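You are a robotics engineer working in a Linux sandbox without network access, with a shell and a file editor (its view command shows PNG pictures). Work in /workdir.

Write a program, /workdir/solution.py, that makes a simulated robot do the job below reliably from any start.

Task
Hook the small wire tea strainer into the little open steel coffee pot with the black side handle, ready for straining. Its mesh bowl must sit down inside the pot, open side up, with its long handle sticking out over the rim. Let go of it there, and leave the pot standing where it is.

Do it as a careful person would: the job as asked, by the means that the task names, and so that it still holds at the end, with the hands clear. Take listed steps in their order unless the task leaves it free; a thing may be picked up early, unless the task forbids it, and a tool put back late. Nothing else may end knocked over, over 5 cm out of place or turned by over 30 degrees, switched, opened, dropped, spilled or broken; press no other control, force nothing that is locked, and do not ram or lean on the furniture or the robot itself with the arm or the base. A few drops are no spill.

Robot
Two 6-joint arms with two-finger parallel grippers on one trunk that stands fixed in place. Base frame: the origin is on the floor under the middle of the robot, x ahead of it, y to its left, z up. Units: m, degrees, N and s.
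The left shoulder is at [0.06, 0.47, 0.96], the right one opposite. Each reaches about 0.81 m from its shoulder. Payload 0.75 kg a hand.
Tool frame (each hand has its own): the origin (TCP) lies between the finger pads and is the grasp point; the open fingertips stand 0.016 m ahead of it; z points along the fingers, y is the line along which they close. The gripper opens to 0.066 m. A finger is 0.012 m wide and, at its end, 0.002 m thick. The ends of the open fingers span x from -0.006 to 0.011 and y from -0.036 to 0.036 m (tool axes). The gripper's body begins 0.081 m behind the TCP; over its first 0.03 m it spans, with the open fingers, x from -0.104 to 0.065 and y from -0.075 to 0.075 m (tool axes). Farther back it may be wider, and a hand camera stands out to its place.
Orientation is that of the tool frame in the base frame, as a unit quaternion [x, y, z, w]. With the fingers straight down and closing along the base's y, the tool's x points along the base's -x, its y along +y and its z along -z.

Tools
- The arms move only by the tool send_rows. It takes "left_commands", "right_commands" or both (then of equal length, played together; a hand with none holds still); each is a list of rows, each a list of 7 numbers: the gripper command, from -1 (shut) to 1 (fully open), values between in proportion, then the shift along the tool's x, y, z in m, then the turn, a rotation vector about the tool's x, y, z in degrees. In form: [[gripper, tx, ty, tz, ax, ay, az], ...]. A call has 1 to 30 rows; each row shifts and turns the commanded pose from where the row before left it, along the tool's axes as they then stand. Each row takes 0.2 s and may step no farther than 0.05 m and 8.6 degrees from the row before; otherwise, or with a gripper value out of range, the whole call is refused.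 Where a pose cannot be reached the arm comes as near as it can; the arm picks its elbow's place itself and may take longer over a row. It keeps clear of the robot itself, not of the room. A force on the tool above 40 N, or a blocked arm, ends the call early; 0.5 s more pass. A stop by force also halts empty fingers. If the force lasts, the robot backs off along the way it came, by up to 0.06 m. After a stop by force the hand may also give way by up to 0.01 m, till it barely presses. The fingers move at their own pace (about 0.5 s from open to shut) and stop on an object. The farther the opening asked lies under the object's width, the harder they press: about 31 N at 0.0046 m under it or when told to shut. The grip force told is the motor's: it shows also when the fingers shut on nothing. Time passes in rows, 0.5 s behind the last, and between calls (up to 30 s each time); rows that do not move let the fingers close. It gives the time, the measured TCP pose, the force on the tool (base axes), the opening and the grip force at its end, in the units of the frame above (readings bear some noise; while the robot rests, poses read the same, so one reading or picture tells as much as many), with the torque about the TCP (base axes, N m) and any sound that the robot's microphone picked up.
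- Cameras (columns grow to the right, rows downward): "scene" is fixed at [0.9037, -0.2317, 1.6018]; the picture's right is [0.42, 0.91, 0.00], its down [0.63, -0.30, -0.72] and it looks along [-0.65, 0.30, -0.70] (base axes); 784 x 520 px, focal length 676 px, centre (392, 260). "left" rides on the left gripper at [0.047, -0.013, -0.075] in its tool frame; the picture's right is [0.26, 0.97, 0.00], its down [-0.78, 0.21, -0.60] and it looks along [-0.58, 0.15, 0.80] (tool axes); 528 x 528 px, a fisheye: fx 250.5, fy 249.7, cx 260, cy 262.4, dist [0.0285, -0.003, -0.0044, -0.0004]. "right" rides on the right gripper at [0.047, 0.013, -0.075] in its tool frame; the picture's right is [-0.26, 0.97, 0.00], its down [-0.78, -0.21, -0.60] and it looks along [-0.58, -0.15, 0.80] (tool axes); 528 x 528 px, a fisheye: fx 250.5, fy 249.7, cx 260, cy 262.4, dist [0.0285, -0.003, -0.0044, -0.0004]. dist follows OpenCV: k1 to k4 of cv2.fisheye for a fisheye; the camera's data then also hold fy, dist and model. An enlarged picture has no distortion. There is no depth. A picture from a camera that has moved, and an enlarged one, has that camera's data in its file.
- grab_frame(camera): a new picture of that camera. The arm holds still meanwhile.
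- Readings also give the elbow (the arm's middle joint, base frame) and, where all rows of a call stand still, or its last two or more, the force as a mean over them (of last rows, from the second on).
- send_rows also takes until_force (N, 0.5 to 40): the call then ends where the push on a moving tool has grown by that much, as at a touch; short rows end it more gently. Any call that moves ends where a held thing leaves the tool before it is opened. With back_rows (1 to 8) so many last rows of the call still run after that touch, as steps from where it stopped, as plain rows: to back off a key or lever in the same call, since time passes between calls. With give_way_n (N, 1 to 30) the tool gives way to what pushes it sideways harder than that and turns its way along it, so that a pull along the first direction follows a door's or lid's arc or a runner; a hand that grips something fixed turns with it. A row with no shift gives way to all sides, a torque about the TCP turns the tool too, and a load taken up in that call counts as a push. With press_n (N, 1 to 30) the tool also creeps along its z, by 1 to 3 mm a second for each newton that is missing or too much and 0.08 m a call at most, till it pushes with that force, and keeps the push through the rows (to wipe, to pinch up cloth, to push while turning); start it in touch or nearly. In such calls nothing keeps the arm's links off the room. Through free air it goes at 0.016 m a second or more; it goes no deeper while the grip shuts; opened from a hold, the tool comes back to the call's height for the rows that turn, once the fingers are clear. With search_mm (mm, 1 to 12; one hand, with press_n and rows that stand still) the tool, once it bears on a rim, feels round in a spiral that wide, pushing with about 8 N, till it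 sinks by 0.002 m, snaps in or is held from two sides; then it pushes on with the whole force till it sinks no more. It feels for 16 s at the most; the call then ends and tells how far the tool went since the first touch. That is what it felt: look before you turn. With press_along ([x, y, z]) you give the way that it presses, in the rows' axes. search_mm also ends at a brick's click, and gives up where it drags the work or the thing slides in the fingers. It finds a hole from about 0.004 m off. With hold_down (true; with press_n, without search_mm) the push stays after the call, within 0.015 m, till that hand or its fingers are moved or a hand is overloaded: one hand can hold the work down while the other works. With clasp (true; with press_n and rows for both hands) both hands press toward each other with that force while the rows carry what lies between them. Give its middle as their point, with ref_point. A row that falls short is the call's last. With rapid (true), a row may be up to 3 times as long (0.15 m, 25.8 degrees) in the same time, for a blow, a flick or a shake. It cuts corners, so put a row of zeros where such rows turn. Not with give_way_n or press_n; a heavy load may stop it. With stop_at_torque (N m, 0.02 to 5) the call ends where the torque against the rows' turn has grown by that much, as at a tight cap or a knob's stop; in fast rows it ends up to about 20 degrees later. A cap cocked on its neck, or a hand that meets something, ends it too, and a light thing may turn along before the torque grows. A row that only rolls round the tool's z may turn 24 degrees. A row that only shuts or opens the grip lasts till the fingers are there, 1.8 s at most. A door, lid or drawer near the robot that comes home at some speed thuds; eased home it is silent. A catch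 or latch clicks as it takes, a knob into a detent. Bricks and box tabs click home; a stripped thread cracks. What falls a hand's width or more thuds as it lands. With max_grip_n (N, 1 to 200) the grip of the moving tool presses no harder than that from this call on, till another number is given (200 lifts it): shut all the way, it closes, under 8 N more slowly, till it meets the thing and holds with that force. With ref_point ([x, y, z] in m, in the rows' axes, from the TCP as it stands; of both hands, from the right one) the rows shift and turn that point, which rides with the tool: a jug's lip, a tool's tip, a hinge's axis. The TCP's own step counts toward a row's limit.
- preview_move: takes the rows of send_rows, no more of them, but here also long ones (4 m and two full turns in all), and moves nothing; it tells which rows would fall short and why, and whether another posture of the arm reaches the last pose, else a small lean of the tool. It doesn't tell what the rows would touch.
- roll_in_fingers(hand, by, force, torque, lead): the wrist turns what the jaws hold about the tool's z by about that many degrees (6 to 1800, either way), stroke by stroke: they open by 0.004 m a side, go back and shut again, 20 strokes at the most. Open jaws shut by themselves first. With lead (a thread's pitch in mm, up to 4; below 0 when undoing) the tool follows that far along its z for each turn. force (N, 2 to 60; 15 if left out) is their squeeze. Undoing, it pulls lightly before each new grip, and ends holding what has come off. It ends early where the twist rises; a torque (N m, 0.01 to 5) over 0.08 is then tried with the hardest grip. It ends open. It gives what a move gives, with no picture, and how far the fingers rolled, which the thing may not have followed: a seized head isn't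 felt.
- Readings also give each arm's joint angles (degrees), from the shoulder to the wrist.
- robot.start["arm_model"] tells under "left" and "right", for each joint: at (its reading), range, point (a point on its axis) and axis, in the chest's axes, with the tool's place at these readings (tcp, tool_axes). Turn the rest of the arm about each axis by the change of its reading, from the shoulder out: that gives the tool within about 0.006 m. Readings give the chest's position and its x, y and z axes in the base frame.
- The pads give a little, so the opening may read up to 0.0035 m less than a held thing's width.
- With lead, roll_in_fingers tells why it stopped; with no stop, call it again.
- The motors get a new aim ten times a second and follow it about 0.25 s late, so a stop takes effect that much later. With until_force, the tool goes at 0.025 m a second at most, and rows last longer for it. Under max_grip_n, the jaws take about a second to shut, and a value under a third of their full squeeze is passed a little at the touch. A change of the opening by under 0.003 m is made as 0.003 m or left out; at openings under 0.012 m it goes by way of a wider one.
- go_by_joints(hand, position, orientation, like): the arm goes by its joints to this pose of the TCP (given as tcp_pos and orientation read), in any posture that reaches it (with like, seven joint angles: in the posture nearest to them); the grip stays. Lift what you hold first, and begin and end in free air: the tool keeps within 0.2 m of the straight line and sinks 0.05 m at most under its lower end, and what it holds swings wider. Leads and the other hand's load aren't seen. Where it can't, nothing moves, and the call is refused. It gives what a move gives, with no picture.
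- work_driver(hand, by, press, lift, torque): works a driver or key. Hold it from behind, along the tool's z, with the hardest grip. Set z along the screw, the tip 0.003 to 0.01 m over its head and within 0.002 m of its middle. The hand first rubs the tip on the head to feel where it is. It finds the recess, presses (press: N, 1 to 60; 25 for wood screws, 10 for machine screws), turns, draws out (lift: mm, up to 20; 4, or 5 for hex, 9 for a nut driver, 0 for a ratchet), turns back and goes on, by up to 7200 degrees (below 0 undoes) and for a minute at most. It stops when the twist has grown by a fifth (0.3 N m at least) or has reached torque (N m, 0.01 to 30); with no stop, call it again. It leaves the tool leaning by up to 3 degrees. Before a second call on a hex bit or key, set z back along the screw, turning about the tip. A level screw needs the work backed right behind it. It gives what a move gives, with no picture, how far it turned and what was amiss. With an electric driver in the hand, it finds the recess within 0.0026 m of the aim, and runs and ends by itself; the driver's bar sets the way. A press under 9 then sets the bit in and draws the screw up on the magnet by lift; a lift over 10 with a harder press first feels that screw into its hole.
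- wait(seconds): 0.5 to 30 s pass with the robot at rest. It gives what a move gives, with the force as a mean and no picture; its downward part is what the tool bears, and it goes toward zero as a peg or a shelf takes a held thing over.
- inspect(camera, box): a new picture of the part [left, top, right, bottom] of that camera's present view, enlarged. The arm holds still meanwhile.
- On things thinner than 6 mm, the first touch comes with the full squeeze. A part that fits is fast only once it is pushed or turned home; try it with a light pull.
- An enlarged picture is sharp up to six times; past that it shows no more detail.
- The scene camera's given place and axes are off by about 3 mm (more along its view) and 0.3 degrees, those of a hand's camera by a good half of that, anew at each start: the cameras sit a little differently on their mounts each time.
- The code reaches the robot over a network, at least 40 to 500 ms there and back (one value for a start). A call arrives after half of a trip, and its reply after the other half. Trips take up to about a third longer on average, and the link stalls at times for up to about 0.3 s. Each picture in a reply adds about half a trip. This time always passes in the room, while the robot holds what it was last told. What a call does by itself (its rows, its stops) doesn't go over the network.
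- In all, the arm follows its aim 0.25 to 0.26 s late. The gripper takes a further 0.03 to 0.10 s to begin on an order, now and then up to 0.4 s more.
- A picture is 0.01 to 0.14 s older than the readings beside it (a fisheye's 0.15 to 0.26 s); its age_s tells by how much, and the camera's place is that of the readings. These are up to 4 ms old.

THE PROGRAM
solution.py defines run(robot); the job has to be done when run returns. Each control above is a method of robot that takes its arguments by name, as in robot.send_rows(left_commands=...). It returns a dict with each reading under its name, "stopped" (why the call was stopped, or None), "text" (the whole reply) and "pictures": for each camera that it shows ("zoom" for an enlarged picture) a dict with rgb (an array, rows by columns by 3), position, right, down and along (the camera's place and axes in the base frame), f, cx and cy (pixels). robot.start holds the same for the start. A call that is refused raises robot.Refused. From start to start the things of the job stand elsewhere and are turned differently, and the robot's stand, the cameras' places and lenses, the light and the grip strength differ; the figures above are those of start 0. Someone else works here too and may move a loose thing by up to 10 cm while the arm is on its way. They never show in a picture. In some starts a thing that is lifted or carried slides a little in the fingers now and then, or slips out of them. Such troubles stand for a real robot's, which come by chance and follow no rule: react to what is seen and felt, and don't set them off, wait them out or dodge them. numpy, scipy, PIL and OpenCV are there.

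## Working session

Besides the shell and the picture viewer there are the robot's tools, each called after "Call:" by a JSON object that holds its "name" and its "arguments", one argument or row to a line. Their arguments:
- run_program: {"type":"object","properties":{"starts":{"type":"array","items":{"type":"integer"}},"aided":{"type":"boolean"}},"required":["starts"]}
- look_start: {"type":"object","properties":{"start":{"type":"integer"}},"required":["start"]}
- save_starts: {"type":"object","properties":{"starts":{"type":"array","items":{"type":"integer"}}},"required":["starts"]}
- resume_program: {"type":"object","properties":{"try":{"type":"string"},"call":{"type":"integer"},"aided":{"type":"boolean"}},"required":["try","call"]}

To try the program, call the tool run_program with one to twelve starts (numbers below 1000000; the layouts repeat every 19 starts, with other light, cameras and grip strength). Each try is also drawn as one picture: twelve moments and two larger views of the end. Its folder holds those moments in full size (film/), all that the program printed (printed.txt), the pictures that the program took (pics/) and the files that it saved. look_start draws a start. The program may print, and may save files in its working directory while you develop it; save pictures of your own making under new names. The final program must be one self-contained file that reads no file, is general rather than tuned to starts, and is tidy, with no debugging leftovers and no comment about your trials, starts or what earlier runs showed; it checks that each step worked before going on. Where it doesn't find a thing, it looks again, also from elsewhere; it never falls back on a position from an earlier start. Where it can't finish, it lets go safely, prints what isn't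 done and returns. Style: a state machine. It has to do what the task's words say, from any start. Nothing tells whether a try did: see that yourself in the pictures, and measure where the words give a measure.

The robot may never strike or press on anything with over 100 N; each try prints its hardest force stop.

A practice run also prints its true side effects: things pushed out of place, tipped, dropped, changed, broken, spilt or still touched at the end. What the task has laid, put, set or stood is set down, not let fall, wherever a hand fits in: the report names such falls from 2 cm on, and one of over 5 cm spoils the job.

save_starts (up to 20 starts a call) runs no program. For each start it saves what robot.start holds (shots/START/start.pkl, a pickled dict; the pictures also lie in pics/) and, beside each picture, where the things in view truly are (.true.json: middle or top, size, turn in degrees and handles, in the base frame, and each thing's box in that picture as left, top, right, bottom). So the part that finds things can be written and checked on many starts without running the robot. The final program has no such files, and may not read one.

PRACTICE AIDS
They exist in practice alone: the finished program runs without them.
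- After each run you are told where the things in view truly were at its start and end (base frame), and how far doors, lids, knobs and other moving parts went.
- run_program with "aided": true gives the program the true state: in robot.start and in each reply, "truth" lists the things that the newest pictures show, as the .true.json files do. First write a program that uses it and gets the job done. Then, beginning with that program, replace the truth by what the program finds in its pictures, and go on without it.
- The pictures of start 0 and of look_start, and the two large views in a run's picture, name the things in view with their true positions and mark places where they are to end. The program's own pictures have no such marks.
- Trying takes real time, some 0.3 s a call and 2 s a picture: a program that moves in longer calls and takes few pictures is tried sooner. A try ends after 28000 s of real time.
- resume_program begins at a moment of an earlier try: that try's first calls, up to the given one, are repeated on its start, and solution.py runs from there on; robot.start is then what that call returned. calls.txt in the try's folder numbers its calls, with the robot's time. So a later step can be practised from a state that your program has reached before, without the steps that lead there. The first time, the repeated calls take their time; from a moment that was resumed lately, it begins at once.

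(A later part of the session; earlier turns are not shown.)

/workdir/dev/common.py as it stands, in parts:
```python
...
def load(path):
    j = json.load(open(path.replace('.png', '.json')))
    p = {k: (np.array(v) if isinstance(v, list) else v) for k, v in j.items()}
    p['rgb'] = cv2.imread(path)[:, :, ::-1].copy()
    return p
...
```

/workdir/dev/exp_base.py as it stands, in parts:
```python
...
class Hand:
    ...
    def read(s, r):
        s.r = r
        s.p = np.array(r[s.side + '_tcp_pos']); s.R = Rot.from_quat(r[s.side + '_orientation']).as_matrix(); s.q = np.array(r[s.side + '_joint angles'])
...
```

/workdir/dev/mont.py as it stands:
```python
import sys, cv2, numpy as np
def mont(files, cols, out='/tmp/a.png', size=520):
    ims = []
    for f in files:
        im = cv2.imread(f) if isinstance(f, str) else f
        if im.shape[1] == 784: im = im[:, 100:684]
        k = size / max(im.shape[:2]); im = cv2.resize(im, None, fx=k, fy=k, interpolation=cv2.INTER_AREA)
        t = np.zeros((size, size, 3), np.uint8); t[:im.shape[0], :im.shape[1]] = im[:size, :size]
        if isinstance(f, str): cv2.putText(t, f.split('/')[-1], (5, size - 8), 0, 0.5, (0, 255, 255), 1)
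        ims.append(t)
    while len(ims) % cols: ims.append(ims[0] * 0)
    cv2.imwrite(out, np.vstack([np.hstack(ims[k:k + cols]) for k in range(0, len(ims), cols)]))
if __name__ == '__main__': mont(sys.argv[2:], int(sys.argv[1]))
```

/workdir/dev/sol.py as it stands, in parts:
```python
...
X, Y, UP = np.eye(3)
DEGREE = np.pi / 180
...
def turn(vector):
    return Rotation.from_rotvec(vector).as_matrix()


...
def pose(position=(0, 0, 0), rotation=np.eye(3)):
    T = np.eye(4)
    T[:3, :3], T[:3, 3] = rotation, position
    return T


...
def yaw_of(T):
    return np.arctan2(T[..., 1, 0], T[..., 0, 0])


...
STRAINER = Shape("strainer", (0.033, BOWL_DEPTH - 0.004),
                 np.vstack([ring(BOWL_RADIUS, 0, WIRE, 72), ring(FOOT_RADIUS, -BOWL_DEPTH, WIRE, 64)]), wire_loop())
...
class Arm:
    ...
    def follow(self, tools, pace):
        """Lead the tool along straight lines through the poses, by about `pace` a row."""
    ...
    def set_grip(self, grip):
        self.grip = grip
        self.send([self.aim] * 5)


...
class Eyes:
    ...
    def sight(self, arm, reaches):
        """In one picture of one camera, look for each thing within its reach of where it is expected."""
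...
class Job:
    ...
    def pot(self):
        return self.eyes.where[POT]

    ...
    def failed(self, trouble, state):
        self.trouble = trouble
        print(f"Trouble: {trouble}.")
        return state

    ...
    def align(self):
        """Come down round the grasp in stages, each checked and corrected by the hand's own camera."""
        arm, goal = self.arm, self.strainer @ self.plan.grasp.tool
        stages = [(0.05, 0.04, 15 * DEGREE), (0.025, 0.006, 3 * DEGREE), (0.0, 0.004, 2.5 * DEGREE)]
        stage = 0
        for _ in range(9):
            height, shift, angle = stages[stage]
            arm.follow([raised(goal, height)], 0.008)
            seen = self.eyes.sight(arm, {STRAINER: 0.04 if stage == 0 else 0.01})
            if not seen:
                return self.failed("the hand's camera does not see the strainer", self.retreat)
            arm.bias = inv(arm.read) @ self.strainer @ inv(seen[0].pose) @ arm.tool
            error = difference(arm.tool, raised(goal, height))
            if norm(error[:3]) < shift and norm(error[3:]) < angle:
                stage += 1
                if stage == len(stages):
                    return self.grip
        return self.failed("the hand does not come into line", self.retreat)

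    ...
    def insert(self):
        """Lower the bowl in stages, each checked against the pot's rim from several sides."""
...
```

```bash
cd /workdir; cat > dev/sweep.py <<'EOF'
import numpy as np
import sol
from sol import *
def state(r):
    t = {t['name']: t for t in r.get('truth', [])}
    s, p = t.get('tea strainer'), t.get('coffee pot')
    if not (s and p): return s and (s['centre'], s['yaw'], s['tilt'])
    a = np.radians(s['yaw']); u = np.array([np.cos(a), np.sin(a)])
    o = np.array(s['centre'][:2]) - 0.0615 * u - np.array(p.get('centre', p.get('top'))[:2])
    return s['centre'][2], int((s['yaw'] - p['yaw']) % 360), s['tilt'], float(round(o @ u * 1e3, 1)), float(round((o[1] * u[0] - o[0] * u[1]) * 1e3, 1))
class Sweep(Job):
    def release(self):
        robot, arm = self.arm.robot, self.arm
        f = open('sweep.txt', 'w')
        look = lambda: state(robot.inspect(camera='scene', box=[250, 200, 600, 430]))
        hold, yaw0, c = inv(self.eyes.held), yaw_of(self.strainer), self.pot[:3, 3]
        for k in range(48):
            yaw = yaw0 + (k - 8) * DEGREE
            arm.follow([pose(c + 0.008 * UP, turn(yaw * UP)) @ hold], 0.007)
            arm.set_grip(0.1)
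            s = look(); print(k, s, file=f, flush=True)
            deep = s and isinstance(s[0], float) and s[0] < 0.915
            arm.follow([(pose(c - 0.009 * UP, turn(yaw * UP)) if deep else pose(c - 0.002 * UP, turn(yaw * UP) @ turn(-6 * DEGREE * Y))) @ hold], 0.007)
            arm.set_grip(-1.0)
        return None
def run(robot): Sweep(robot).run()
EOF
cat > solution.py <<'EOF'
import sys
sys.path.insert(0, '/workdir/dev')
from sweep import run
EOF
```

```text
(no output)
```

Call:
{"name": "run_program", "arguments": {
  "starts": [1004,1005],
  "aided": true
}}

```text
start 1004: the program ran to its end; ended at 395 s after 281 calls; force stops 0; side effects: tea strainer is still touched; picture: runs/018_start1004/film.png
truly, at the start (base frame, m): tea strainer middle [0.486, 0.136, 0.906], turned 79.0 degrees; coffee pot top [0.586, -0.045, 0.884], turned -85.0 degrees
truly, at the end (base frame, m): tea strainer middle [0.566, -0.045, 0.923], turned 164.0 degrees; coffee pot top [0.627, -0.063, 0.884], turned -110.0 degrees; little coffee pot middle [0.616, -0.093, 0.931], turned -110.0 degrees; brass mortar middle [0.75, -0.12, 0.931], turned -90.0 degrees; brass pestle middle [0.8, -0.03, 0.972], turned -90.0 degrees; lever nutcracker middle [0.74, 0.16, 0.916], turned -90.0 degrees; nutcracker lever middle [0.74, 0.184, 1.054], turned to -49.9 degrees (shut -50.0, open 18.0); cutlery drawer middle [0.589, 0.298, 0.72], slid to 0.0 (shut 0.0, open 0.35); orange half middle [0.711, -0.392, 0.912], turned -90.0 degrees; orange half middle [0.777, -0.354, 0.912], turned -90.0 degrees
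truly, parts that move: nutcracker lever turns from -50 (shut) to 18 (open) degrees: -49.9 at the start, -49.9 to -49.9 on the way, -49.9 at the end; cutlery drawer slides from 0 (shut) to 350 (open) mm: 0 at the start, 0 to 0 on the way, 0 at the end; spoon drawer slides from 0 (shut) to 350 (open) mm: 0 at the start, 0 to 0 on the way, 0 at the end

start 1005: the program ran to its end; ended at 432 s after 286 calls; force stops 0; side effects: coffee pot was pushed out of place; picture: runs/018_start1005/film.png
truly, at the start (base frame, m): tea strainer middle [0.536, 0.147, 0.906], turned -146.0 degrees; coffee pot top [0.543, -0.104, 0.884], turned 86.0 degrees; little coffee pot middle [0.545, -0.073, 0.931], turned 86.0 degrees
truly, at the end (base frame, m): tea strainer middle [0.527, -0.112, 0.924], turned 167.0 degrees; coffee pot top [0.588, -0.125, 0.884], turned 128.0 degrees; little coffee pot middle [0.569, -0.101, 0.931], turned 128.0 degrees; brass mortar middle [0.75, -0.07, 0.931], turned -90.0 degrees; brass pestle middle [0.8, 0.02, 0.972], turned -90.0 degrees; orange half middle [0.711, -0.342, 0.912], turned -90.0 degrees; lever nutcracker middle [0.74, 0.21, 0.916], turned -90.0 degrees; orange half middle [0.777, -0.304, 0.912], turned -90.0 degrees; painted plate middle [0.755, -0.34, 0.892], turned -90.0 degrees
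truly, parts that move: nutcracker lever turns from -50 (shut) to 18 (open) degrees: -49.9 at the start, -49.9 to -49.9 on the way, -49.9 at the end; cutlery drawer slides from 0 (shut) to 350 (open) mm: 0 at the start, 0 to 0 on the way, 0 at the end
```

```bash
cd /workdir; paste runs/018_start1004/sweep.txt runs/018_start1005/sweep.txt
```

```text
0 (0.924, 208, 7, 0.9, -1.2)	0 (0.923, 52, 6, 1.5, 0.2)
1 (0.924, 212, 8, 1.2, -0.1)	1 (0.923, 52, 6, 1.6, 0.5)
2 (0.924, 212, 8, 1.5, -1.4)	2 (0.923, 51, 6, 1.7, 2.0)
3 (0.924, 216, 7, 1.5, -1.1)	3 (0.923, 52, 6, 1.8, -0.2)
4 (0.923, 217, 6, 2.1, -0.3)	4 (0.923, 52, 6, 1.9, 0.1)
5 (0.923, 219, 6, 2.5, -0.4)	5 (0.923, 51, 6, 1.5, 2.2)
6 (0.923, 218, 6, 1.9, -0.1)	6 (0.923, 52, 6, 2.3, 0.6)
7 (0.923, 217, 7, 1.1, 0.6)	7 (0.923, 51, 6, 2.3, -0.5)
8 (0.923, 220, 6, 2.3, 0.2)	8 (0.923, 51, 6, 1.2, -1.0)
9 (0.923, 221, 6, 2.2, 0.5)	9 (0.923, 51, 6, 2.6, 1.2)
10 (0.923, 221, 6, 2.2, 0.5)	10 (0.923, 49, 6, 1.8, 1.7)
11 (0.923, 223, 6, 2.8, 0.4)	11 ([0.501, -0.08, 0.923], 149.0, 6)
12 (0.923, 226, 6, 2.2, 0.3)	12 ([0.502, -0.081, 0.923], 150.0, 6)
13 (0.923, 229, 6, 2.2, -0.5)	13 ([0.502, -0.082, 0.923], 151.0, 6)
14 (0.923, 229, 6, 2.2, -0.5)	14 (0.923, 51, 6, 2.9, 0.3)
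15 (0.923, 230, 6, 0.9, -0.1)	15 (0.923, 51, 6, 2.0, 0.9)
16 ([0.552, -0.012, 0.923], 140.0, 6)	16 (0.923, 53, 6, 2.0, -1.3)
17 ([0.554, -0.013, 0.923], 142.0, 6)	17 (0.923, 52, 6, 1.6, 1.9)
18 ([0.555, -0.014, 0.923], 142.0, 6)	18 (0.923, 52, 6, 2.6, 1.2)
19 ([0.554, -0.017, 0.923], 144.0, 6)	19 (0.923, 52, 6, 1.3, 0.6)
20 ([0.555, -0.015, 0.923], 143.0, 6)	20 (0.923, 52, 6, 1.4, 1.7)
21 ([0.554, -0.017, 0.923], 144.0, 6)	21 (0.923, 52, 6, 1.5, 0.6)
22 ([0.554, -0.021, 0.924], 148.0, 7)	22 (0.923, 52, 6, 2.4, -0.2)
23 ([0.555, -0.02, 0.924], 147.0, 7)	23 (0.923, 52, 6, 1.4, 1.6)
24 (0.924, 248, 8, 1.8, -0.5)	24 (0.923, 52, 6, 2.1, -1.4)
25 (0.924, 248, 8, 0.9, 0.1)	25 (0.923, 51, 6, 1.7, -0.5)
26 (0.924, 253, 8, 1.3, -0.7)	26 (0.923, 51, 6, 1.8, 1.6)
27 (0.924, 253, 8, 0.8, 0.2)	27 (0.923, 52, 6, 2.1, -1.6)
28 (0.924, 255, 8, 0.8, -0.9)	28 (0.923, 52, 6, 2.5, 0.6)
29 (0.924, 257, 8, 1.6, 0.7)	29 (0.923, 53, 6, 2.3, -0.7)
30 (0.924, 257, 8, 0.7, 1.3)	30 (0.923, 53, 6, 1.8, 1.3)
31 (0.924, 259, 7, 1.1, 0.5)	31 (0.923, 53, 6, 2.1, -0.8)
32 (0.924, 260, 7, 1.6, 0.7)	32 (0.923, 53, 6, 1.6, 1.2)
33 (0.924, 261, 7, 2.1, 0.9)	33 (0.924, 39, 8, 1.1, 1.2)
34 (0.923, 261, 7, 2.5, 1.2)	34 (0.924, 39, 8, 0.9, 1.1)
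35 (0.923, 262, 6, 0.7, 1.4)	35 (0.924, 39, 8, 0.9, 1.1)
36 (0.923, 264, 6, 2.6, 0.0)	36 (0.924, 39, 8, 0.9, 1.1)
37 (0.923, 264, 6, 1.3, 0.6)	37 (0.924, 39, 8, 0.9, 1.1)
38 (0.923, 265, 6, 2.2, -0.2)	38 (0.924, 39, 8, 0.9, 1.1)
39 (0.923, 263, 6, 1.1, 0.5)	39 (0.924, 39, 8, 0.9, 1.1)
40 (0.923, 268, 6, 1.5, -0.5)	40 (0.924, 39, 8, 0.9, 1.1)
41 (0.923, 268, 6, 1.5, -0.5)	41 (0.924, 39, 8, 0.9, 1.1)
42 (0.923, 269, 6, 1.4, -1.6)	42 (0.924, 39, 8, 0.9, 1.1)
43 (0.923, 272, 6, 2.7, -0.2)	43 (0.924, 39, 8, 0.9, 1.1)
44 (0.923, 275, 6, 2.1, -1.6)	44 (0.924, 39, 8, 0.9, 1.1)
45 (0.923, 275, 6, 1.8, -0.6)	45 (0.924, 39, 8, 0.9, 1.1)
46 (0.923, 275, 6, 2.1, -0.5)	46 (0.924, 39, 8, 0.9, 1.1)
47 (0.923, 277, 6, 1.8, -1.7)	47 (0.924, 39, 8, 0.9, 1.1)
```

```bash
cd /workdir; for d in runs/010_* runs/011_*; do echo "$d $(grep -a '^PARK' $d/log.txt | head -1 | sed 's/.*true S//') ==> $(grep -a '^ALIGN' $d/log.txt | head -1 | sed 's/.*true S//')"; done | cut -c1-220; cat > solution.py <<'EOF'
import sys
sys.path.insert(0, '/workdir/dev')
from dbg import run
EOF
```

```text
runs/010_start0  ([0.515, 0.118, 0.906], 155.0, 0) P ([0.483, -0.086, 0.931], 86.0, 0) ==>  ([0.515, 0.118, 0.906], 155.0, 0) P ([0.483, -0.086, 0.931], 86.0, 0)
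runs/010_start11  ([0.49, 0.217, 0.906], 147.0, 0) P ([0.588, -0.108, 0.931], -128.0, 0) ==>  ([0.49, 0.217, 0.906], 147.0, 0) P ([0.588, -0.108, 0.931], -128.0, 0)
runs/010_start14  ([0.549, 0.188, 0.906], 109.0, 0) P ([0.505, -0.058, 0.931], 114.0, 0) ==>  ([0.549, 0.188, 0.906], 109.0, 0) P ([0.505, -0.058, 0.931], 114.0, 0)
runs/010_start9  ([0.625, 0.174, 0.906], 76.0, 0) P ([0.498, -0.055, 0.931], -162.0, 0) ==>  ([0.625, 0.174, 0.906], 76.0, 0) P ([0.498, -0.055, 0.931], -162.0, 0)
runs/011_start1002  ([0.549, 0.188, 0.906], 109.0, 0) P ([0.505, -0.058, 0.931], 114.0, 0) ==>  ([0.549, 0.188, 0.906], 109.0, 0) P ([0.505, -0.058, 0.931], 114.0, 0)
runs/011_start1003  ([0.58, 0.136, 0.906], 115.0, 0) P ([0.454, -0.05, 0.931], 160.0, 0) ==>  ([0.58, 0.136, 0.906], 115.0, 0) P ([0.454, -0.05, 0.931], 160.0, 0)
runs/011_start1004  ([0.486, 0.136, 0.906], 79.0, 0) P None ==>  ([0.486, 0.136, 0.906], 79.0, 0) P ([0.589, -0.076, 0.931], -85.0, 0)
runs/011_start1005  ([0.536, 0.147, 0.906], -146.0, 0) P ([0.545, -0.073, 0.931], 86.0, 0) ==>  ([0.536, 0.147, 0.906], -146.0, 0) P ([0.545, -0.073, 0.931], 86.0, 0)
runs/011_start1006  ([0.591, 0.215, 0.906], 108.0, 0) P ([0.573, -0.04, 0.931], -40.0, 0) ==>  ([0.591, 0.215, 0.906], 108.0, 0) P ([0.573, -0.04, 0.931], -40.0, 0)
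runs/011_start1007  ([0.515, 0.118, 0.906], 155.0, 0) P ([0.483, -0.086, 0.931], 86.0, 0) ==>  ([0.515, 0.118, 0.906], 155.0, 0) P ([0.483, -0.086, 0.931], 86.0, 0)
runs/011_start1008  ([0.44, 0.303, 0.906], 95.0, 0) P ([0.468, 0.038, 0.931], -2.0, 0) ==>  ([0.44, 0.303, 0.906], 95.0, 0) P ([0.468, 0.038, 0.931], -2.0, 0)
runs/011_start1009  ([0.528, 0.109, 0.906], 154.0, 0) P ([0.504, -0.123, 0.931], 105.0, 0) ==>  ([0.528, 0.109, 0.906], 154.0, 0) P ([0.504, -0.123, 0.931], 105.0, 0)
runs/011_start1010  ([0.575, 0.14, 0.906], 141.0, 0) P ([0.435, -0.065, 0.931], -95.0, 0) ==>  ([0.575, 0.14, 0.906], 141.0, 0) P ([0.435, -0.065, 0.931], -95.0, 0)
runs/011_start1011  ([0.485, 0.26, 0.906], 28.0, 0) P ([0.549, -0.043, 0.931], -48.0, 0) ==>  ([0.485, 0.26, 0.906], 28.0, 0) P ([0.549, -0.043, 0.931], -48.0, 0)
runs/011_start1012  ([0.532, 0.157, 0.906], 88.0, 0) P ([0.47, -0.051, 0.931], -46.0, 0) ==>  ([0.532, 0.157, 0.906], 88.0, 0) P ([0.47, -0.051, 0.931], -46.0, 0)
runs/011_start1013  ([0.511, 0.163, 0.906], 20.0, 0) P ([0.44, -0.072, 0.931], -92.0, 0) ==>  ([0.511, 0.163, 0.906], 20.0, 0) P ([0.44, -0.072, 0.931], -92.0, 0)
```

Call:
{"name": "run_program", "arguments": {
  "starts": [2008],
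  "aided": true
}}

```text
start 2008: the program ran to its end; ended at 93 s after 78 calls; force stops 0; side effects: none; picture: runs/019_start2008/film.png
truly, at the start (base frame, m): tea strainer middle [0.595, 0.164, 0.906], turned -100.0 degrees; little coffee pot middle [0.547, -0.18, 0.931], turned -37.0 degrees
truly, at the end (base frame, m): tea strainer middle [0.488, -0.215, 0.923], turned -122.0 degrees; coffee pot top [0.522, -0.161, 0.884], turned -37.0 degrees; little coffee pot middle [0.547, -0.18, 0.931], turned -37.0 degrees
truly, parts that move: nutcracker lever turns from -50 (shut) to 18 (open) degrees: -49.9 at the start, -49.9 to -49.9 on the way, -49.9 at the end; cutlery drawer slides from 0 (shut) to 350 (open) mm: 0 at the start, 0 to 0 on the way, 0 at the end; scale needle turns from 0 (shut) to 360 (open) degrees: -0 at the start, -0 to -0 on the way, -0 at the end; spoon drawer slides from 0 (shut) to 350 (open) mm: 0 at the start, 0 to 0 on the way, 0 at the end; scale pan slides from -1 (shut) to 15 (open) mm: -0 at the start, -0 to -0 on the way, -0 at the end
Done: the strainer sits in the pot.
```

```bash
cd /workdir; grep -an "ALIGN" runs/019_start2008/log.txt; awk '/^CHOOSE/{c++} c==2' runs/019_start2008/log.txt | cut -c1-170 | head -42; ls runs/012_start2008/pics/*.png | sed 's/.*\///' | tr '\n' ' '
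```

```text
24:ALIGN call 14 t=11.9 open 0.066 | true S ([0.595, 0.164, 0.906], -100.0, 0) P ([0.547, -0.18, 0.931], -37.0, 0)
81:ALIGN call 43 t=48.9 open 0.066 | true S ([0.539, 0.06, 0.906], -130.0, 0) P ([0.547, -0.18, 0.931], -37.0, 0)
CHOOSE call 37 t=44.1 open None | true S ([0.539, 0.06, 0.906], -130.0, 0) P ([0.547, -0.18, 0.931], -37.0, 0)
  plan right [110.   0.  -1.] z [-0.67  0.   -0.74] spot None
APPROACH call 37 t=44.1 open 0.066 | true S ([0.539, 0.06, 0.906], -130.0, 0) P ([0.547, -0.18, 0.931], -37.0, 0)
      #38 left  pot      q 0.69 ring 0.70 hdl 0.58 n 112 1.6px/mm d [-16.3  23.2 -48.5] [2.8 3.9 0.3]
    fused S [576.4 107.4 930.9] yaw -129.6 tilt 0.0 mid [537.  60. 906.] P [ 520.9 -161.   944.5] yaw -36.3 tilt 0.2 foot [ 55.5 268.4 -62.6] | true S ([0.539, 0.06, 0.90
       bias left [ 7.  1. 10.] [-3.2 -0.2 -0.5] right [1. 4. 7.] [ 2.8  0.4 -0.6]
      #39 left  pot      q 0.68 ring 0.70 hdl 0.56 n 112 1.4px/mm d [-0.2  0.5  0.3] [-0.4  0.1 -0.1]
      #40 left  strainer q 0.53 ring 0.55 hdl 0.51 n 186 1.6px/mm d [0.7 2.7 3.2] [-0.9  0.3 -0.7]
    fused S [577.3 107.5 931. ] yaw -129.7 tilt 0.1 mid [538.  60. 907.] P [ 520.2 -160.9  944.4] yaw -36.3 tilt 0.2 foot [ 57.  268.4 -62.5] | true S ([0.539, 0.06, 0.90
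       bias left [ 6. -0.  9.] [-3.3 -0.  -0.3] right [1. 4. 7.] [ 2.8  0.4 -0.6]
   right t=48.9 at [ 506.   20. 1040.] miss [-1.3 -2.9 10.3] [ 0.4 -0.5 -0.2] trim [0. 0. 0. 0. 0. 0. 0.] span 0.574 open 0.066
      #42 scene pot      q 0.63 ring 0.67 hdl 0.42 n 112 3.5px/mm d [1.8 1.7 3.1] [-1.6  1.   0.4]
    fused S [577.3 107.5 931. ] yaw -129.7 tilt 0.1 mid [538.  60. 907.] P [ 520.8 -161.   944.5] yaw -36.0 tilt 0.3 foot [ 56.5 268.5 -62.5] | true S ([0.539, 0.06, 0.90
       bias left [ 6. -0.  9.] [-3.3 -0.  -0.3] right [2. 5. 6.] [ 2.8  0.3 -0.8]
      #43 scene strainer q 0.61 ring 0.56 hdl 0.74 n 169 3.1px/mm d [0.9 1.3 5.6] [-0.5  0.2  0.1]
    fused S [576.4 107.4 931. ] yaw -129.6 tilt 0.1 mid [537.  60. 907.] P [ 520.8 -161.   944.5] yaw -36.0 tilt 0.3 foot [ 55.6 268.3 -62.5] | true S ([0.539, 0.06, 0.90
       bias left [ 6. -0.  9.] [-3.3 -0.  -0.3] right [2. 5. 6.] [ 2.8  0.3 -0.8]
ALIGN call 43 t=48.9 open 0.066 | true S ([0.539, 0.06, 0.906], -130.0, 0) P ([0.547, -0.18, 0.931], -37.0, 0)
   right t=52.7 at [505.  23. 980.] miss [-1.7  0.  -0.1] [ 0.2  0.2 -0. ] trim [-0.   0.1  0.  -0.2 -0.1  0.1 -0. ] span 0.556 open 0.066
      #45 right strainer q 0.52 ring 0.56 hdl 0.44 n 158 3.0px/mm d [3.1 8.2 2.8] [ 0.3 -1.5 -0.1]
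   right t=55.3 at [507.  22. 955.] miss [ 0.9 -0.5  0.2] [-0.1 -0.  -0.1] trim [ 0.   0.1  0.  -0.2 -0.1  0.1 -0. ] span 0.554 open 0.066
      #47 right strainer q 0.41 ring 0.44 hdl 0.35 n 151 4.8px/mm d [ 0.1  1.1 -0.5] [ 0.1 -0.2  0.4]
   right t=57.7 at [507.  23. 930.] miss [ 0.9 -0.  -0.7] [-0.2  0.1 -0.4] trim [-0.  -0.   0.   0.   0.1 -0.1 -0.3] span 0.549 open 0.066
      #49 right strainer q 0.32 ring 0.32 hdl 0.32 n 163 4.9px/mm d [-0.6  0.7  0. ] [-0.6 -0.  -0. ]
GRIP call 49 t=57.7 open 0.066 | true S ([0.539, 0.06, 0.906], -130.0, 0) P ([0.547, -0.18, 0.931], -37.0, 0)
LIFT call 50 t=60.2 open 0.0192 | true S ([0.54, 0.06, 0.906], -130.0, 0) P ([0.547, -0.18, 0.931], -37.0, 0)
   right t=62.1 at [507.  22. 945.] miss [ 0.2 -0.4 -2. ] [-0.3  0.  -0. ] trim [-0.  -0.1  0.   0.   0.2 -0.1 -0.3] span 0.552 open 0.0192
      #52 scene strainer q 0.66 ring 0.63 hdl 0.73 n 173 2.9px/mm d [1.3 2.3 6.2] [-0.2  0.   0.8]
      #53 left  strainer q 0.51 ring 0.54 hdl 0.42 n 157 1.7px/mm d [-2.6  4.6  3.5] [-0.4 -0.1  1.1]
      #54 right strainer q 0.25 ring 0.31 hdl 0.16 n 101 4.3px/mm d [-4.7 -0.1 -0.4] [-0.8 -0.5  1.9]
    fused S [576.8 108.4 950.9] yaw -128.7 tilt 0.8 mid [538.  60. 927.] P [ 520.8 -161.   944.5] yaw -36.0 tilt 0.3 foot [ 56.  268.8 -42.5] | true S ([0.539, 0.059, 0.9
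       bias left [ 7. -1.  9.] [-3.4 -0.1 -0.3] right [ 0. -4.  8.] [ 3.   1.8 -0.8]
CARRY call 54 t=62.1 open 0.0192 | true S ([0.539, 0.059, 0.924], -129.0, 0) P ([0.547, -0.18, 0.931], -37.0, 0)
   right t=69.8 at [ 464. -255. 1034.] miss [-0.7 -0.  -0.9] [-0.  -0.2  0.1] trim [-0.  -0.   0.  -0.1  0.2  0.  -0.2] span 0.408 open 0.0189
INSERT call 55 t=69.8 open 0.0189 | true S ([0.49, -0.215, 1.011], -122.0, 1) P ([0.547, -0.18, 0.931], -37.0, 0)
      #56 scene strainer q 0.75 ring 0.73 hdl 0.78 n 177 2.6px/mm d [3.8 2.  3.1] [-0.7 -0.5 -1. ]
      #56 scene pot      q 0.70 ring 0.73 hdl 0.58 n  88 2.4px/mm d [1.6 2.4 1.5] [ 2.2 -1.1 -1. ]
      #57 left  strainer q 0.50 ring 0.51 hdl 0.48 n 149 1.5px/mm d [2.  0.4 0. ] [-0.7 -0.3 -1.5]
      #57 left  pot      q 0.67 ring 0.73 hdl 0.35 n 112 1.4px/mm d [ 0.4 -1.5  0.7] [-0.5  0.3 -0.2]
      #58 right strainer q 0.40 ring 0.49 hdl 0.30 n 106 2.4px/mm d [-0.1  0.4 -1.5] [-0.6 -0.3  0.1]
      #58 right pot      q 0.58 ring 0.60 hdl 0.44 n 112 2.1px/mm d [-4.5  0.  -0.4] [-1.   1.8  0.2]
    fused S [ 522.1 -161.5 1037.8] yaw -121.7 tilt 0.9 mid [ 490. -214. 1013.] P [ 521.2 -160.5  944.4] yaw -36.4 tilt 0.3 foot [ 1.6 -1.3 44.4] | true S ([0.49, -0.215, 
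000_left.png 000_right.png 000_scene.png 003_scene.png 004_zoom.png 005_zoom.png 006_scene.png 007_zoom.png 008_zoom.png 009_zoom.png 010_zoom.png 011_zoom.png 014_zoom.png 015_zoom.png 017_zoom.png 020_zoom.png 022_zoom.png 026_zoom.png 027_zoom.png 028_zoom.png 031_zoom.png 032_zoom.png 034_zoom.png 035_zoom.png 042_zoom.png 043_zoom.png 044_zoom.png 045_zoom.png 046_zoom.png 049_zoom.png 050_zoom.png 052_zoom.png 055_zoom.png 057_zoom.png 059_zoom.png 062_zoom.png 064_zoom.png 066_zoom.png 069_zoom.png 071_zoom.png 075_zoom.png 076_zoom.png 077_zoom.png 078_zoom.png 081_zoom.png 082_zoom.png 084_zoom.png 087_zoom.png 089_zoom.png 091_zoom.png 094_zoom.png 096_zoom.png 098_zoom.png 101_zoom.png 103_zoom.png 107_zoom.png 108_zoom.png 109_zoom.png 110_zoom.png 113_zoom.png 114_zoom.png 116_zoom.png 119_zoom.png 121_zoom.png 125_zoom.png 126_zoom.png 127_zoom.png 130_zoom.png 131_zoom.png 132_zoom.png 134_zoom.png 135_zoom.png 137_zoom.png 138_zoom.png 141_zoom.png 142_zoom.png 144_zoom.png 145_zoom.png 147_zoom.png 148_zoom.png 153_zoom.png 154_zoom.png 
```

```bash
cd /workdir; P=runs/012_start2008/pics; python - <<'EOF'
import json, numpy as np
from scipy.spatial.transform import Rotation as R
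np.set_printoptions(suppress=True)
for n in (52,55,57,59,62,64,66,69,71,84,87,89,91,94,96,98,101,103,116,119,121):
    d=json.load(open(f'/workdir/runs/012_start2008/pics/{n:03d}_zoom.json'))
    print(n, (np.array(d['position'])*1e3).round(1), np.round(d['along'],3), np.round(d['right'],3), d['f'])
EOF
python dev/mont.py 3 $P/052_zoom.png $P/055_zoom.png $P/057_zoom.png $P/059_zoom.png $P/062_zoom.png $P/064_zoom.png
```

```text
52 [440.8 -39.3 992.1] [ 0.733  0.661 -0.158] [-0.646  0.75   0.143] 627.4
55 [445.4 -31.2 967.8] [ 0.731  0.669 -0.133] [-0.657  0.743  0.129] 933.8
57 [446.6 -33.6 940.2] [ 0.728  0.672 -0.134] [-0.659  0.74   0.133] 943.1
59 [448.2 -36.2 954.8] [ 0.711  0.675 -0.199] [-0.67   0.736  0.1  ] 944.7
62 [446.4 -32.3 940.1] [ 0.731  0.669 -0.136] [-0.658  0.743  0.122] 953.4
64 [453.3 -39.  955.1] [ 0.678  0.708 -0.196] [-0.7    0.704  0.123] 946.5
66 [446.1 -31.5 937.2] [ 0.727  0.672 -0.138] [-0.659  0.74   0.135] 947.3
69 [452.6 -38.3 952.7] [ 0.676  0.713 -0.187] [-0.7    0.7    0.138] 946.5
71 [446.8 -32.2 940.8] [ 0.728  0.672 -0.136] [-0.66   0.741  0.124] 943.9
84 [ 448.2  -37.6 1005.4] [ 0.701  0.684 -0.201] [-0.68   0.726  0.099] 627.0
87 [444.7 -31.7 967.7] [ 0.733  0.668 -0.131] [-0.656  0.744  0.125] 943.1
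89 [445.5 -32.1 940.1] [ 0.728  0.674 -0.13 ] [-0.659  0.739  0.141] 937.1
91 [452.8 -38.8 956.2] [ 0.681  0.703 -0.204] [-0.694  0.709  0.125] 944.7
94 [447.3 -32.4 937.7] [ 0.73   0.669 -0.14 ] [-0.656  0.744  0.13 ] 937.9
96 [445.4 -31.4 953.9] [ 0.719  0.667 -0.195] [-0.656  0.744  0.127] 948.2
98 [446.3 -31.7 940.5] [ 0.728  0.671 -0.138] [-0.66   0.741  0.125] 946.5
101 [453.  -39.3 955.4] [ 0.689  0.697 -0.198] [-0.69   0.714  0.113] 942.2
103 [444.3 -30.9 937.3] [ 0.726  0.673 -0.14 ] [-0.659  0.74   0.139] 949.9
116 [ 454.3  -39.6 1000.8] [ 0.674  0.713 -0.19 ] [-0.702  0.7    0.135] 627.4
119 [444.6 -32.2 964.7] [ 0.731  0.668 -0.14 ] [-0.656  0.744  0.126] 950.8
121 [445.  -31.6 941.7] [ 0.726  0.674 -0.132] [-0.662  0.738  0.128] 945.6
```

View /tmp/a.png

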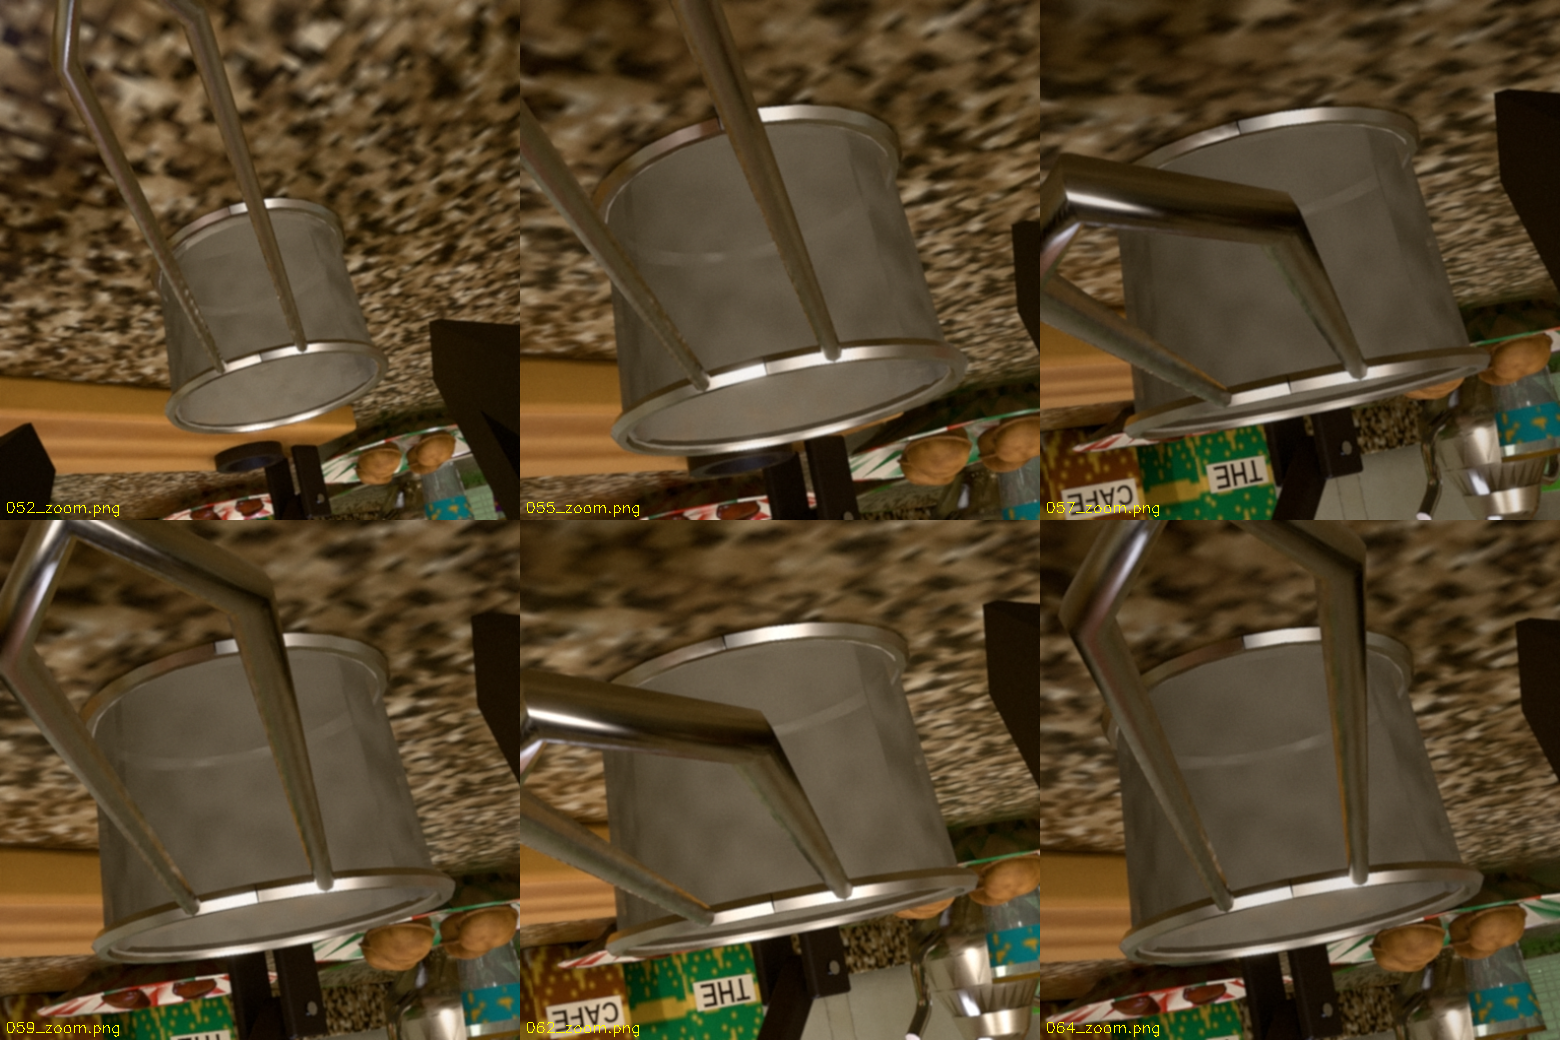

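```bash
cd /workdir; python - <<'EOF'
s = open('dev/sol.py').read()
old = '''            seen = self.eyes.sight(arm, {STRAINER: 0.04 if stage == 0 else 0.01})
            if not seen:
                return self.failed("the hand's camera does not see the strainer", self.retreat)
            arm.bias = inv(arm.read) @ self.strainer @ inv(seen[0].pose) @ arm.tool
'''
new = '''            if height:
                seen = self.eyes.sight(arm, {STRAINER: 0.04 if stage == 0 else 0.01})
                if not seen:
                    return self.failed("the hand's camera does not see the strainer", self.retreat)
                arm.bias = inv(arm.read) @ self.strainer @ inv(seen[0].pose) @ arm.tool
'''
assert old in s
open('dev/sol.py', 'w').write(s.replace(old, new))
EOF
```

```text
(no output)
```

Call:
{"name": "run_program", "arguments": {
  "starts": [3101,3202,3303,3404,3505,3606,3707,3808,3909,4010,4111,4212]
}}

```text
start 3101: the program ran to its end; ended at 61 s after 52 calls; force stops 0; side effects: none; picture: runs/020_start3101/film.png
truly, at the start (base frame, m): tea strainer middle [0.485, 0.26, 0.906], turned 28.0 degrees; coffee pot top [0.528, -0.02, 0.884], turned -48.0 degrees; little coffee pot middle [0.549, -0.043, 0.931], turned -48.0 degrees
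truly, at the end (base frame, m): tea strainer middle [0.493, 0.033, 0.923], turned 123.0 degrees; coffee pot top [0.528, -0.02, 0.884], turned -48.0 degrees; nutcracker lever middle [0.74, 0.234, 1.054], turned to -49.9 degrees (shut -50.0, open 18.0)
truly, parts that move: nutcracker lever turns from -50 (shut) to 18 (open) degrees: -49.9 at the start, -49.9 to -49.9 on the way, -49.9 at the end; cutlery drawer slides from 0 (shut) to 350 (open) mm: 0 at the start, 0 to 0 on the way, 0 at the end; spoon drawer slides from 0 (shut) to 350 (open) mm: 0 at the start, 0 to 0 on the way, 0 at the end
Done: the strainer sits in the pot.

start 3202: the program ran to its end; ended at 56 s after 45 calls; force stops 0; side effects: none; picture: runs/020_start3202/film.png
truly, at the start (base frame, m): tea strainer middle [0.466, 0.209, 0.906], turned -167.0 degrees; coffee pot top [0.498, -0.1, 0.884], turned 176.0 degrees; little coffee pot middle [0.467, -0.098, 0.931], turned 176.0 degrees
truly, at the end (base frame, m): tea strainer middle [0.461, -0.049, 0.923], turned 126.0 degrees; coffee pot top [0.498, -0.1, 0.884], turned 176.0 degrees; little coffee pot middle [0.467, -0.098, 0.931], turned 176.0 degrees; nutcracker lever middle [0.74, 0.184, 1.054], turned to -49.9 degrees (shut -50.0, open 18.0)
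truly, parts that move: nutcracker lever turns from -50 (shut) to 18 (open) degrees: -49.9 at the start, -49.9 to -49.9 on the way, -49.9 at the end; cutlery drawer slides from 0 (shut) to 350 (open) mm: 0 at the start, 0 to 0 on the way, 0 at the end; spoon drawer slides from 0 (shut) to 350 (open) mm: 0 at the start, 0 to 0 on the way, 0 at the end
Done: the strainer sits in the pot.

start 3303: the program ran to its end; ended at 54 s after 45 calls; force stops 0; side effects: none; picture: runs/020_start3303/film.png
truly, at the start (base frame, m): tea strainer middle [0.486, 0.135, 0.906], turned 79.0 degrees; little coffee pot middle [0.589, -0.076, 0.931], turned -85.0 degrees
truly, at the end (base frame, m): tea strainer middle [0.549, 0.005, 0.924], turned 127.0 degrees; coffee pot top [0.586, -0.045, 0.884], turned -85.0 degrees; nutcracker lever middle [0.74, 0.184, 1.054], turned to -49.9 degrees (shut -50.0, open 18.0)
truly, parts that move: nutcracker lever turns from -50 (shut) to 18 (open) degrees: -49.9 at the start, -49.9 to -49.9 on the way, -49.9 at the end; cutlery drawer slides from 0 (shut) to 350 (open) mm: 0 at the start, 0 to 0 on the way, 0 at the end; spoon drawer slides from 0 (shut) to 350 (open) mm: 0 at the start, 0 to 0 on the way, 0 at the end
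Done: the strainer sits in the pot.

start 3404: the program ran to its end; ended at 45 s after 45 calls; force stops 0; side effects: none; picture: runs/020_start3404/film.png
truly, at the start (base frame, m): tea strainer middle [0.575, 0.14, 0.906], turned 141.0 degrees; coffee pot top [0.438, -0.034, 0.884], turned -95.0 degrees; little coffee pot middle [0.435, -0.065, 0.931], turned -95.0 degrees
truly, at the end (base frame, m): tea strainer middle [0.389, 0.007, 0.923], turned 141.0 degrees; coffee pot top [0.438, -0.034, 0.884], turned -95.0 degrees; little coffee pot middle [0.435, -0.065, 0.931], turned -95.0 degrees
truly, parts that move: nutcracker lever turns from -50 (shut) to 18 (open) degrees: -49.9 at the start, -49.9 to -49.9 on the way, -49.9 at the end; cutlery drawer slides from 0 (shut) to 350 (open) mm: 0 at the start, 0 to 0 on the way, 0 at the end; spoon drawer slides from 0 (shut) to 350 (open) mm: 0 at the start, 0 to 0 on the way, 0 at the end
Done: the strainer sits in the pot.

start 3505: the program ran to its end; ended at 104 s after 72 calls; force stops 0; side effects: none; picture: runs/020_start3505/film.png
truly, at the start (base frame, m): tea strainer middle [0.625, 0.174, 0.906], turned 76.0 degrees; coffee pot top [0.528, -0.045, 0.884], turned -162.0 degrees; hand towel middle [0.101, 1.025, 1.17], its own corners [[0.046, 1.108, 1.045], [0.137, 0.944, 1.049], [0.159, 0.956, 1.068], [0.05, 1.106, 1.074]], 6% lying open
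truly, at the end (base frame, m): tea strainer middle [0.495, 0.009, 0.924], turned 122.0 degrees; coffee pot top [0.528, -0.045, 0.884], turned -162.0 degrees; little coffee pot middle [0.498, -0.054, 0.931], turned -162.0 degrees
truly, parts that move: nutcracker lever turns from -50 (shut) to 18 (open) degrees: -49.9 at the start, -49.9 to -49.9 on the way, -49.9 at the end; cutlery drawer slides from 0 (shut) to 350 (open) mm: 0 at the start, 0 to 0 on the way, 0 at the end; scale needle turns from 0 (shut) to 360 (open) degrees: -0 at the start, -0 to -0 on the way, -0 at the end; spoon drawer slides from 0 (shut) to 350 (open) mm: 0 at the start, 0 to 0 on the way, 0 at the end
Done: the strainer sits in the pot.

start 3606: the program ran to its end; ended at 44 s after 45 calls; force stops 0; side effects: none; picture: runs/020_start3606/film.png
truly, at the start (base frame, m): tea strainer middle [0.58, 0.136, 0.906], turned 115.0 degrees; little coffee pot middle [0.454, -0.05, 0.931], turned 160.0 degrees
truly, at the end (base frame, m): tea strainer middle [0.462, -0.001, 0.923], turned 110.0 degrees; coffee pot top [0.483, -0.061, 0.884], turned 160.0 degrees; little coffee pot middle [0.454, -0.05, 0.931], turned 160.0 degrees
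truly, parts that move: nutcracker lever turns from -50 (shut) to 18 (open) degrees: -49.9 at the start, -49.9 to -49.9 on the way, -49.9 at the end; cutlery drawer slides from 0 (shut) to 350 (open) mm: 0 at the start, 0 to 0 on the way, 0 at the end; spoon drawer slides from 0 (shut) to 350 (open) mm: 0 at the start, 0 to 0 on the way, 0 at the end
Done: the strainer sits in the pot.

start 3707: the program ran to its end; ended at 49 s after 46 calls; force stops 0; side effects: none; picture: runs/020_start3707/film.png
truly, at the start (base frame, m): tea strainer middle [0.528, 0.109, 0.906], turned 154.0 degrees; coffee pot top [0.512, -0.153, 0.884], turned 105.0 degrees; little coffee pot middle [0.504, -0.123, 0.931], turned 105.0 degrees
truly, at the end (base frame, m): tea strainer middle [0.454, -0.127, 0.923], turned 156.0 degrees; coffee pot top [0.512, -0.153, 0.884], turned 105.0 degrees; little coffee pot middle [0.504, -0.123, 0.931], turned 105.0 degrees; nutcracker lever middle [0.74, 0.184, 1.054], turned to -49.9 degrees (shut -50.0, open 18.0)
truly, parts that move: nutcracker lever turns from -50 (shut) to 18 (open) degrees: -49.9 at the start, -49.9 to -49.9 on the way, -49.9 at the end; cutlery drawer slides from 0 (shut) to 350 (open) mm: 0 at the start, 0 to 0 on the way, 0 at the end; spoon drawer slides from 0 (shut) to 350 (open) mm: 0 at the start, 0 to 0 on the way, 0 at the end
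Done: the strainer sits in the pot.

start 3808: the program ran to its end; ended at 53 s after 48 calls; force stops 0; side effects: none; picture: runs/020_start3808/film.png
truly, at the start (base frame, m): tea strainer middle [0.525, 0.358, 0.906], turned 161.0 degrees; coffee pot top [0.566, -0.144, 0.884], turned -99.0 degrees
truly, at the end (base frame, m): tea strainer middle [0.523, -0.097, 0.923], turned 133.0 degrees; coffee pot top [0.566, -0.144, 0.884], turned -99.0 degrees; little coffee pot middle [0.561, -0.175, 0.931], turned -99.0 degrees; nutcracker lever middle [0.74, 0.234, 1.054], turned to -49.9 degrees (shut -50.0, open 18.0)
truly, parts that move: nutcracker lever turns from -50 (shut) to 18 (open) degrees: -49.9 at the start, -49.9 to -49.9 on the way, -49.9 at the end; cutlery drawer slides from 0 (shut) to 350 (open) mm: 0 at the start, 0 to 0 on the way, 0 at the end; spoon drawer slides from 0 (shut) to 350 (open) mm: 0 at the start, 0 to 0 on the way, 0 at the end
Done: the strainer sits in the pot.

start 3909: the program ran to its end; ended at 55 s after 49 calls; force stops 0; side effects: none; picture: runs/020_start3909/film.png
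truly, at the start (base frame, m): tea strainer middle [0.549, 0.188, 0.906], turned 109.0 degrees; coffee pot top [0.518, -0.087, 0.884], turned 114.0 degrees; little coffee pot middle [0.505, -0.059, 0.931], turned 114.0 degrees
truly, at the end (base frame, m): tea strainer middle [0.457, -0.068, 0.923], turned 163.0 degrees; coffee pot top [0.518, -0.087, 0.884], turned 114.0 degrees; nutcracker lever middle [0.74, 0.234, 1.054], turned to -49.9 degrees (shut -50.0, open 18.0); little coffee pot middle [0.505, -0.059, 0.931], turned 114.0 degrees
truly, parts that move: nutcracker lever turns from -50 (shut) to 18 (open) degrees: -49.9 at the start, -49.9 to -49.9 on the way, -49.9 at the end; cutlery drawer slides from 0 (shut) to 350 (open) mm: 0 at the start, 0 to 0 on the way, 0 at the end; spoon drawer slides from 0 (shut) to 350 (open) mm: 0 at the start, 0 to 0 on the way, 0 at the end
Done: the strainer sits in the pot.

start 4010: the program ran to its end; ended at 46 s after 45 calls; force stops 0; side effects: none; picture: runs/020_start4010/film.png
truly, at the start (base frame, m): tea strainer middle [0.44, 0.303, 0.906], turned 95.0 degrees; coffee pot top [0.437, 0.039, 0.884], turned -2.0 degrees; little coffee pot middle [0.468, 0.038, 0.931], turned -2.0 degrees
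truly, at the end (base frame, m): tea strainer middle [0.432, 0.102, 0.924], turned 94.0 degrees; coffee pot top [0.437, 0.039, 0.884], turned -2.0 degrees; nutcracker lever middle [0.74, 0.234, 1.054], turned to -49.9 degrees (shut -50.0, open 18.0); little coffee pot middle [0.468, 0.038, 0.931], turned -2.0 degrees
truly, parts that move: nutcracker lever turns from -50 (shut) to 18 (open) degrees: -49.9 at the start, -49.9 to -49.9 on the way, -49.9 at the end; cutlery drawer slides from 0 (shut) to 350 (open) mm: 0 at the start, 0 to 0 on the way, 0 at the end; spoon drawer slides from 0 (shut) to 350 (open) mm: 0 at the start, 0 to 0 on the way, 0 at the end
Done: the strainer sits in the pot.

start 4111: the program ran to its end; ended at 70 s after 49 calls; force stops 0; side effects: none; picture: runs/020_start4111/film.png
truly, at the start (base frame, m): tea strainer middle [0.52, 0.325, 0.906], turned 86.0 degrees; coffee pot top [0.47, -0.124, 0.884], turned 166.0 degrees; little coffee pot middle [0.44, -0.116, 0.931], turned 166.0 degrees
truly, at the end (base frame, m): tea strainer middle [0.449, -0.064, 0.923], turned 109.0 degrees; coffee pot top [0.47, -0.124, 0.884], turned 165.0 degrees; little coffee pot middle [0.44, -0.116, 0.931], turned 165.0 degrees; nutcracker lever middle [0.74, 0.184, 1.054], turned to -49.9 degrees (shut -50.0, open 18.0)
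truly, parts that move: nutcracker lever turns from -50 (shut) to 18 (open) degrees: -49.9 at the start, -49.9 to -49.9 on the way, -49.9 at the end; cutlery drawer slides from 0 (shut) to 350 (open) mm: 0 at the start, 0 to 0 on the way, 0 at the end; spoon drawer slides from 0 (shut) to 350 (open) mm: 0 at the start, 0 to 0 on the way, 0 at the end
Done: the strainer sits in the pot.

start 4212: the program ran to its end; ended at 21 s after 22 calls; force stops 0; side effects: none; picture: runs/020_start4212/film.png
truly, at the start (base frame, m): tea strainer middle [0.595, 0.164, 0.906], turned -100.0 degrees; coffee pot top [0.522, -0.161, 0.884], turned -36.0 degrees; hand towel middle [0.051, 0.975, 1.17], its own corners [[-0.004, 1.058, 1.045], [0.087, 0.894, 1.049], [0.109, 0.906, 1.068], [0.0, 1.056, 1.074]], 6% lying open; little coffee pot middle [0.547, -0.18, 0.931], turned -36.0 degrees
truly, at the end (base frame, m): tea strainer middle [0.595, 0.164, 0.906], turned -100.0 degrees; coffee pot top [0.522, -0.161, 0.884], turned -36.0 degrees; little coffee pot middle [0.547, -0.18, 0.931], turned -36.0 degrees; nutcracker lever middle [0.74, 0.184, 1.054], turned to -49.9 degrees (shut -50.0, open 18.0)
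truly, parts that move: nutcracker lever turns from -50 (shut) to 18 (open) degrees: -49.9 at the start, -49.9 to -49.9 on the way, -49.9 at the end
Trouble: the pot was not found.
Not done: the strainer is not in the pot, because the pot was not found.
```

```bash
cd /workdir; D=runs/020_start4212; cut -c1-160 $D/log.txt; ls $D/pics/*.png | sed 's/.*\///' | tr '\n' ' '; python dev/mont.py 3 $D/pics/003_scene.png $D/pics/004_zoom.png $D/pics/005_zoom.png $D/pics/006_zoom.png $D/pics/007_zoom.png $D/pics/008_zoom.png
```

```text
PARK call 0 t=0 open None 
   left t=1.9 at [ 364.  342. 1227.] miss [ 4.4  2.2 -2.7] [0.7 0.4 0.3] trim [0. 0. 0. 0. 0. 0. 0.] span 0.450 open 0.0659
   right t=3.8 at [ 364. -342. 1227.] miss [ 3.6 -1.5 -3. ] [-0.3  0.7 -0.2] trim [0. 0. 0. 0. 0. 0. 0.] span 0.450 open 0.0659
SURVEY call 2 t=3.8 open None 
      #5 scene pot      q 0.08 ring 0.51 hdl 0.08 n 112 2.7px/mm d [-0. -0.  0.] [  0.1  -0.1 -40.5]
      #6 scene pot      q 0.14 ring 0.23 hdl 0.14 n 112 2.7px/mm d [-0.4 -0.1  0. ] [  0.    0.  103.6]
      #10 scene pot      q 0.17 ring 0.48 hdl 0.17 n 112 2.7px/mm d [-0. -0.  0.] [  0.1  -0.1 -72.9]
      #13 scene pot      q 0.21 ring 0.21 hdl 0.23 n 112 2.7px/mm d [-0.  -1.2 -0. ] [  -0.     0.  -106.4]
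      #16 scene pot      q 0.18 ring 0.48 hdl 0.18 n 112 2.7px/mm d [-0.4  0.3  0. ] [  0.1  -0.1 -73.5]
      #18 scene pot      q 0.19 ring 0.48 hdl 0.19 n 112 2.7px/mm d [-0.1 -0.1  0. ] [  0.1  -0.1 -73.6]
      #20 scene pot      q 0.21 ring 0.21 hdl 0.23 n 112 2.7px/mm d [-2.8 -1.7 -0. ] [  -0.     0.  -105.8]
!!! TROUBLE the pot was not found
GIVE_UP call 22 t=3.8 open None 
END 22 3.8 
000_left.png 000_right.png 000_scene.png 003_scene.png 004_zoom.png 005_zoom.png 006_zoom.png 007_zoom.png 008_zoom.png 009_zoom.png 011_zoom.png 012_zoom.png 013_zoom.png 014_zoom.png 015_zoom.png 016_zoom.png 018_zoom.png 019_zoom.png 020_zoom.png 021_zoom.png 022_zoom.png 023_zoom.png 025_zoom.png 
```

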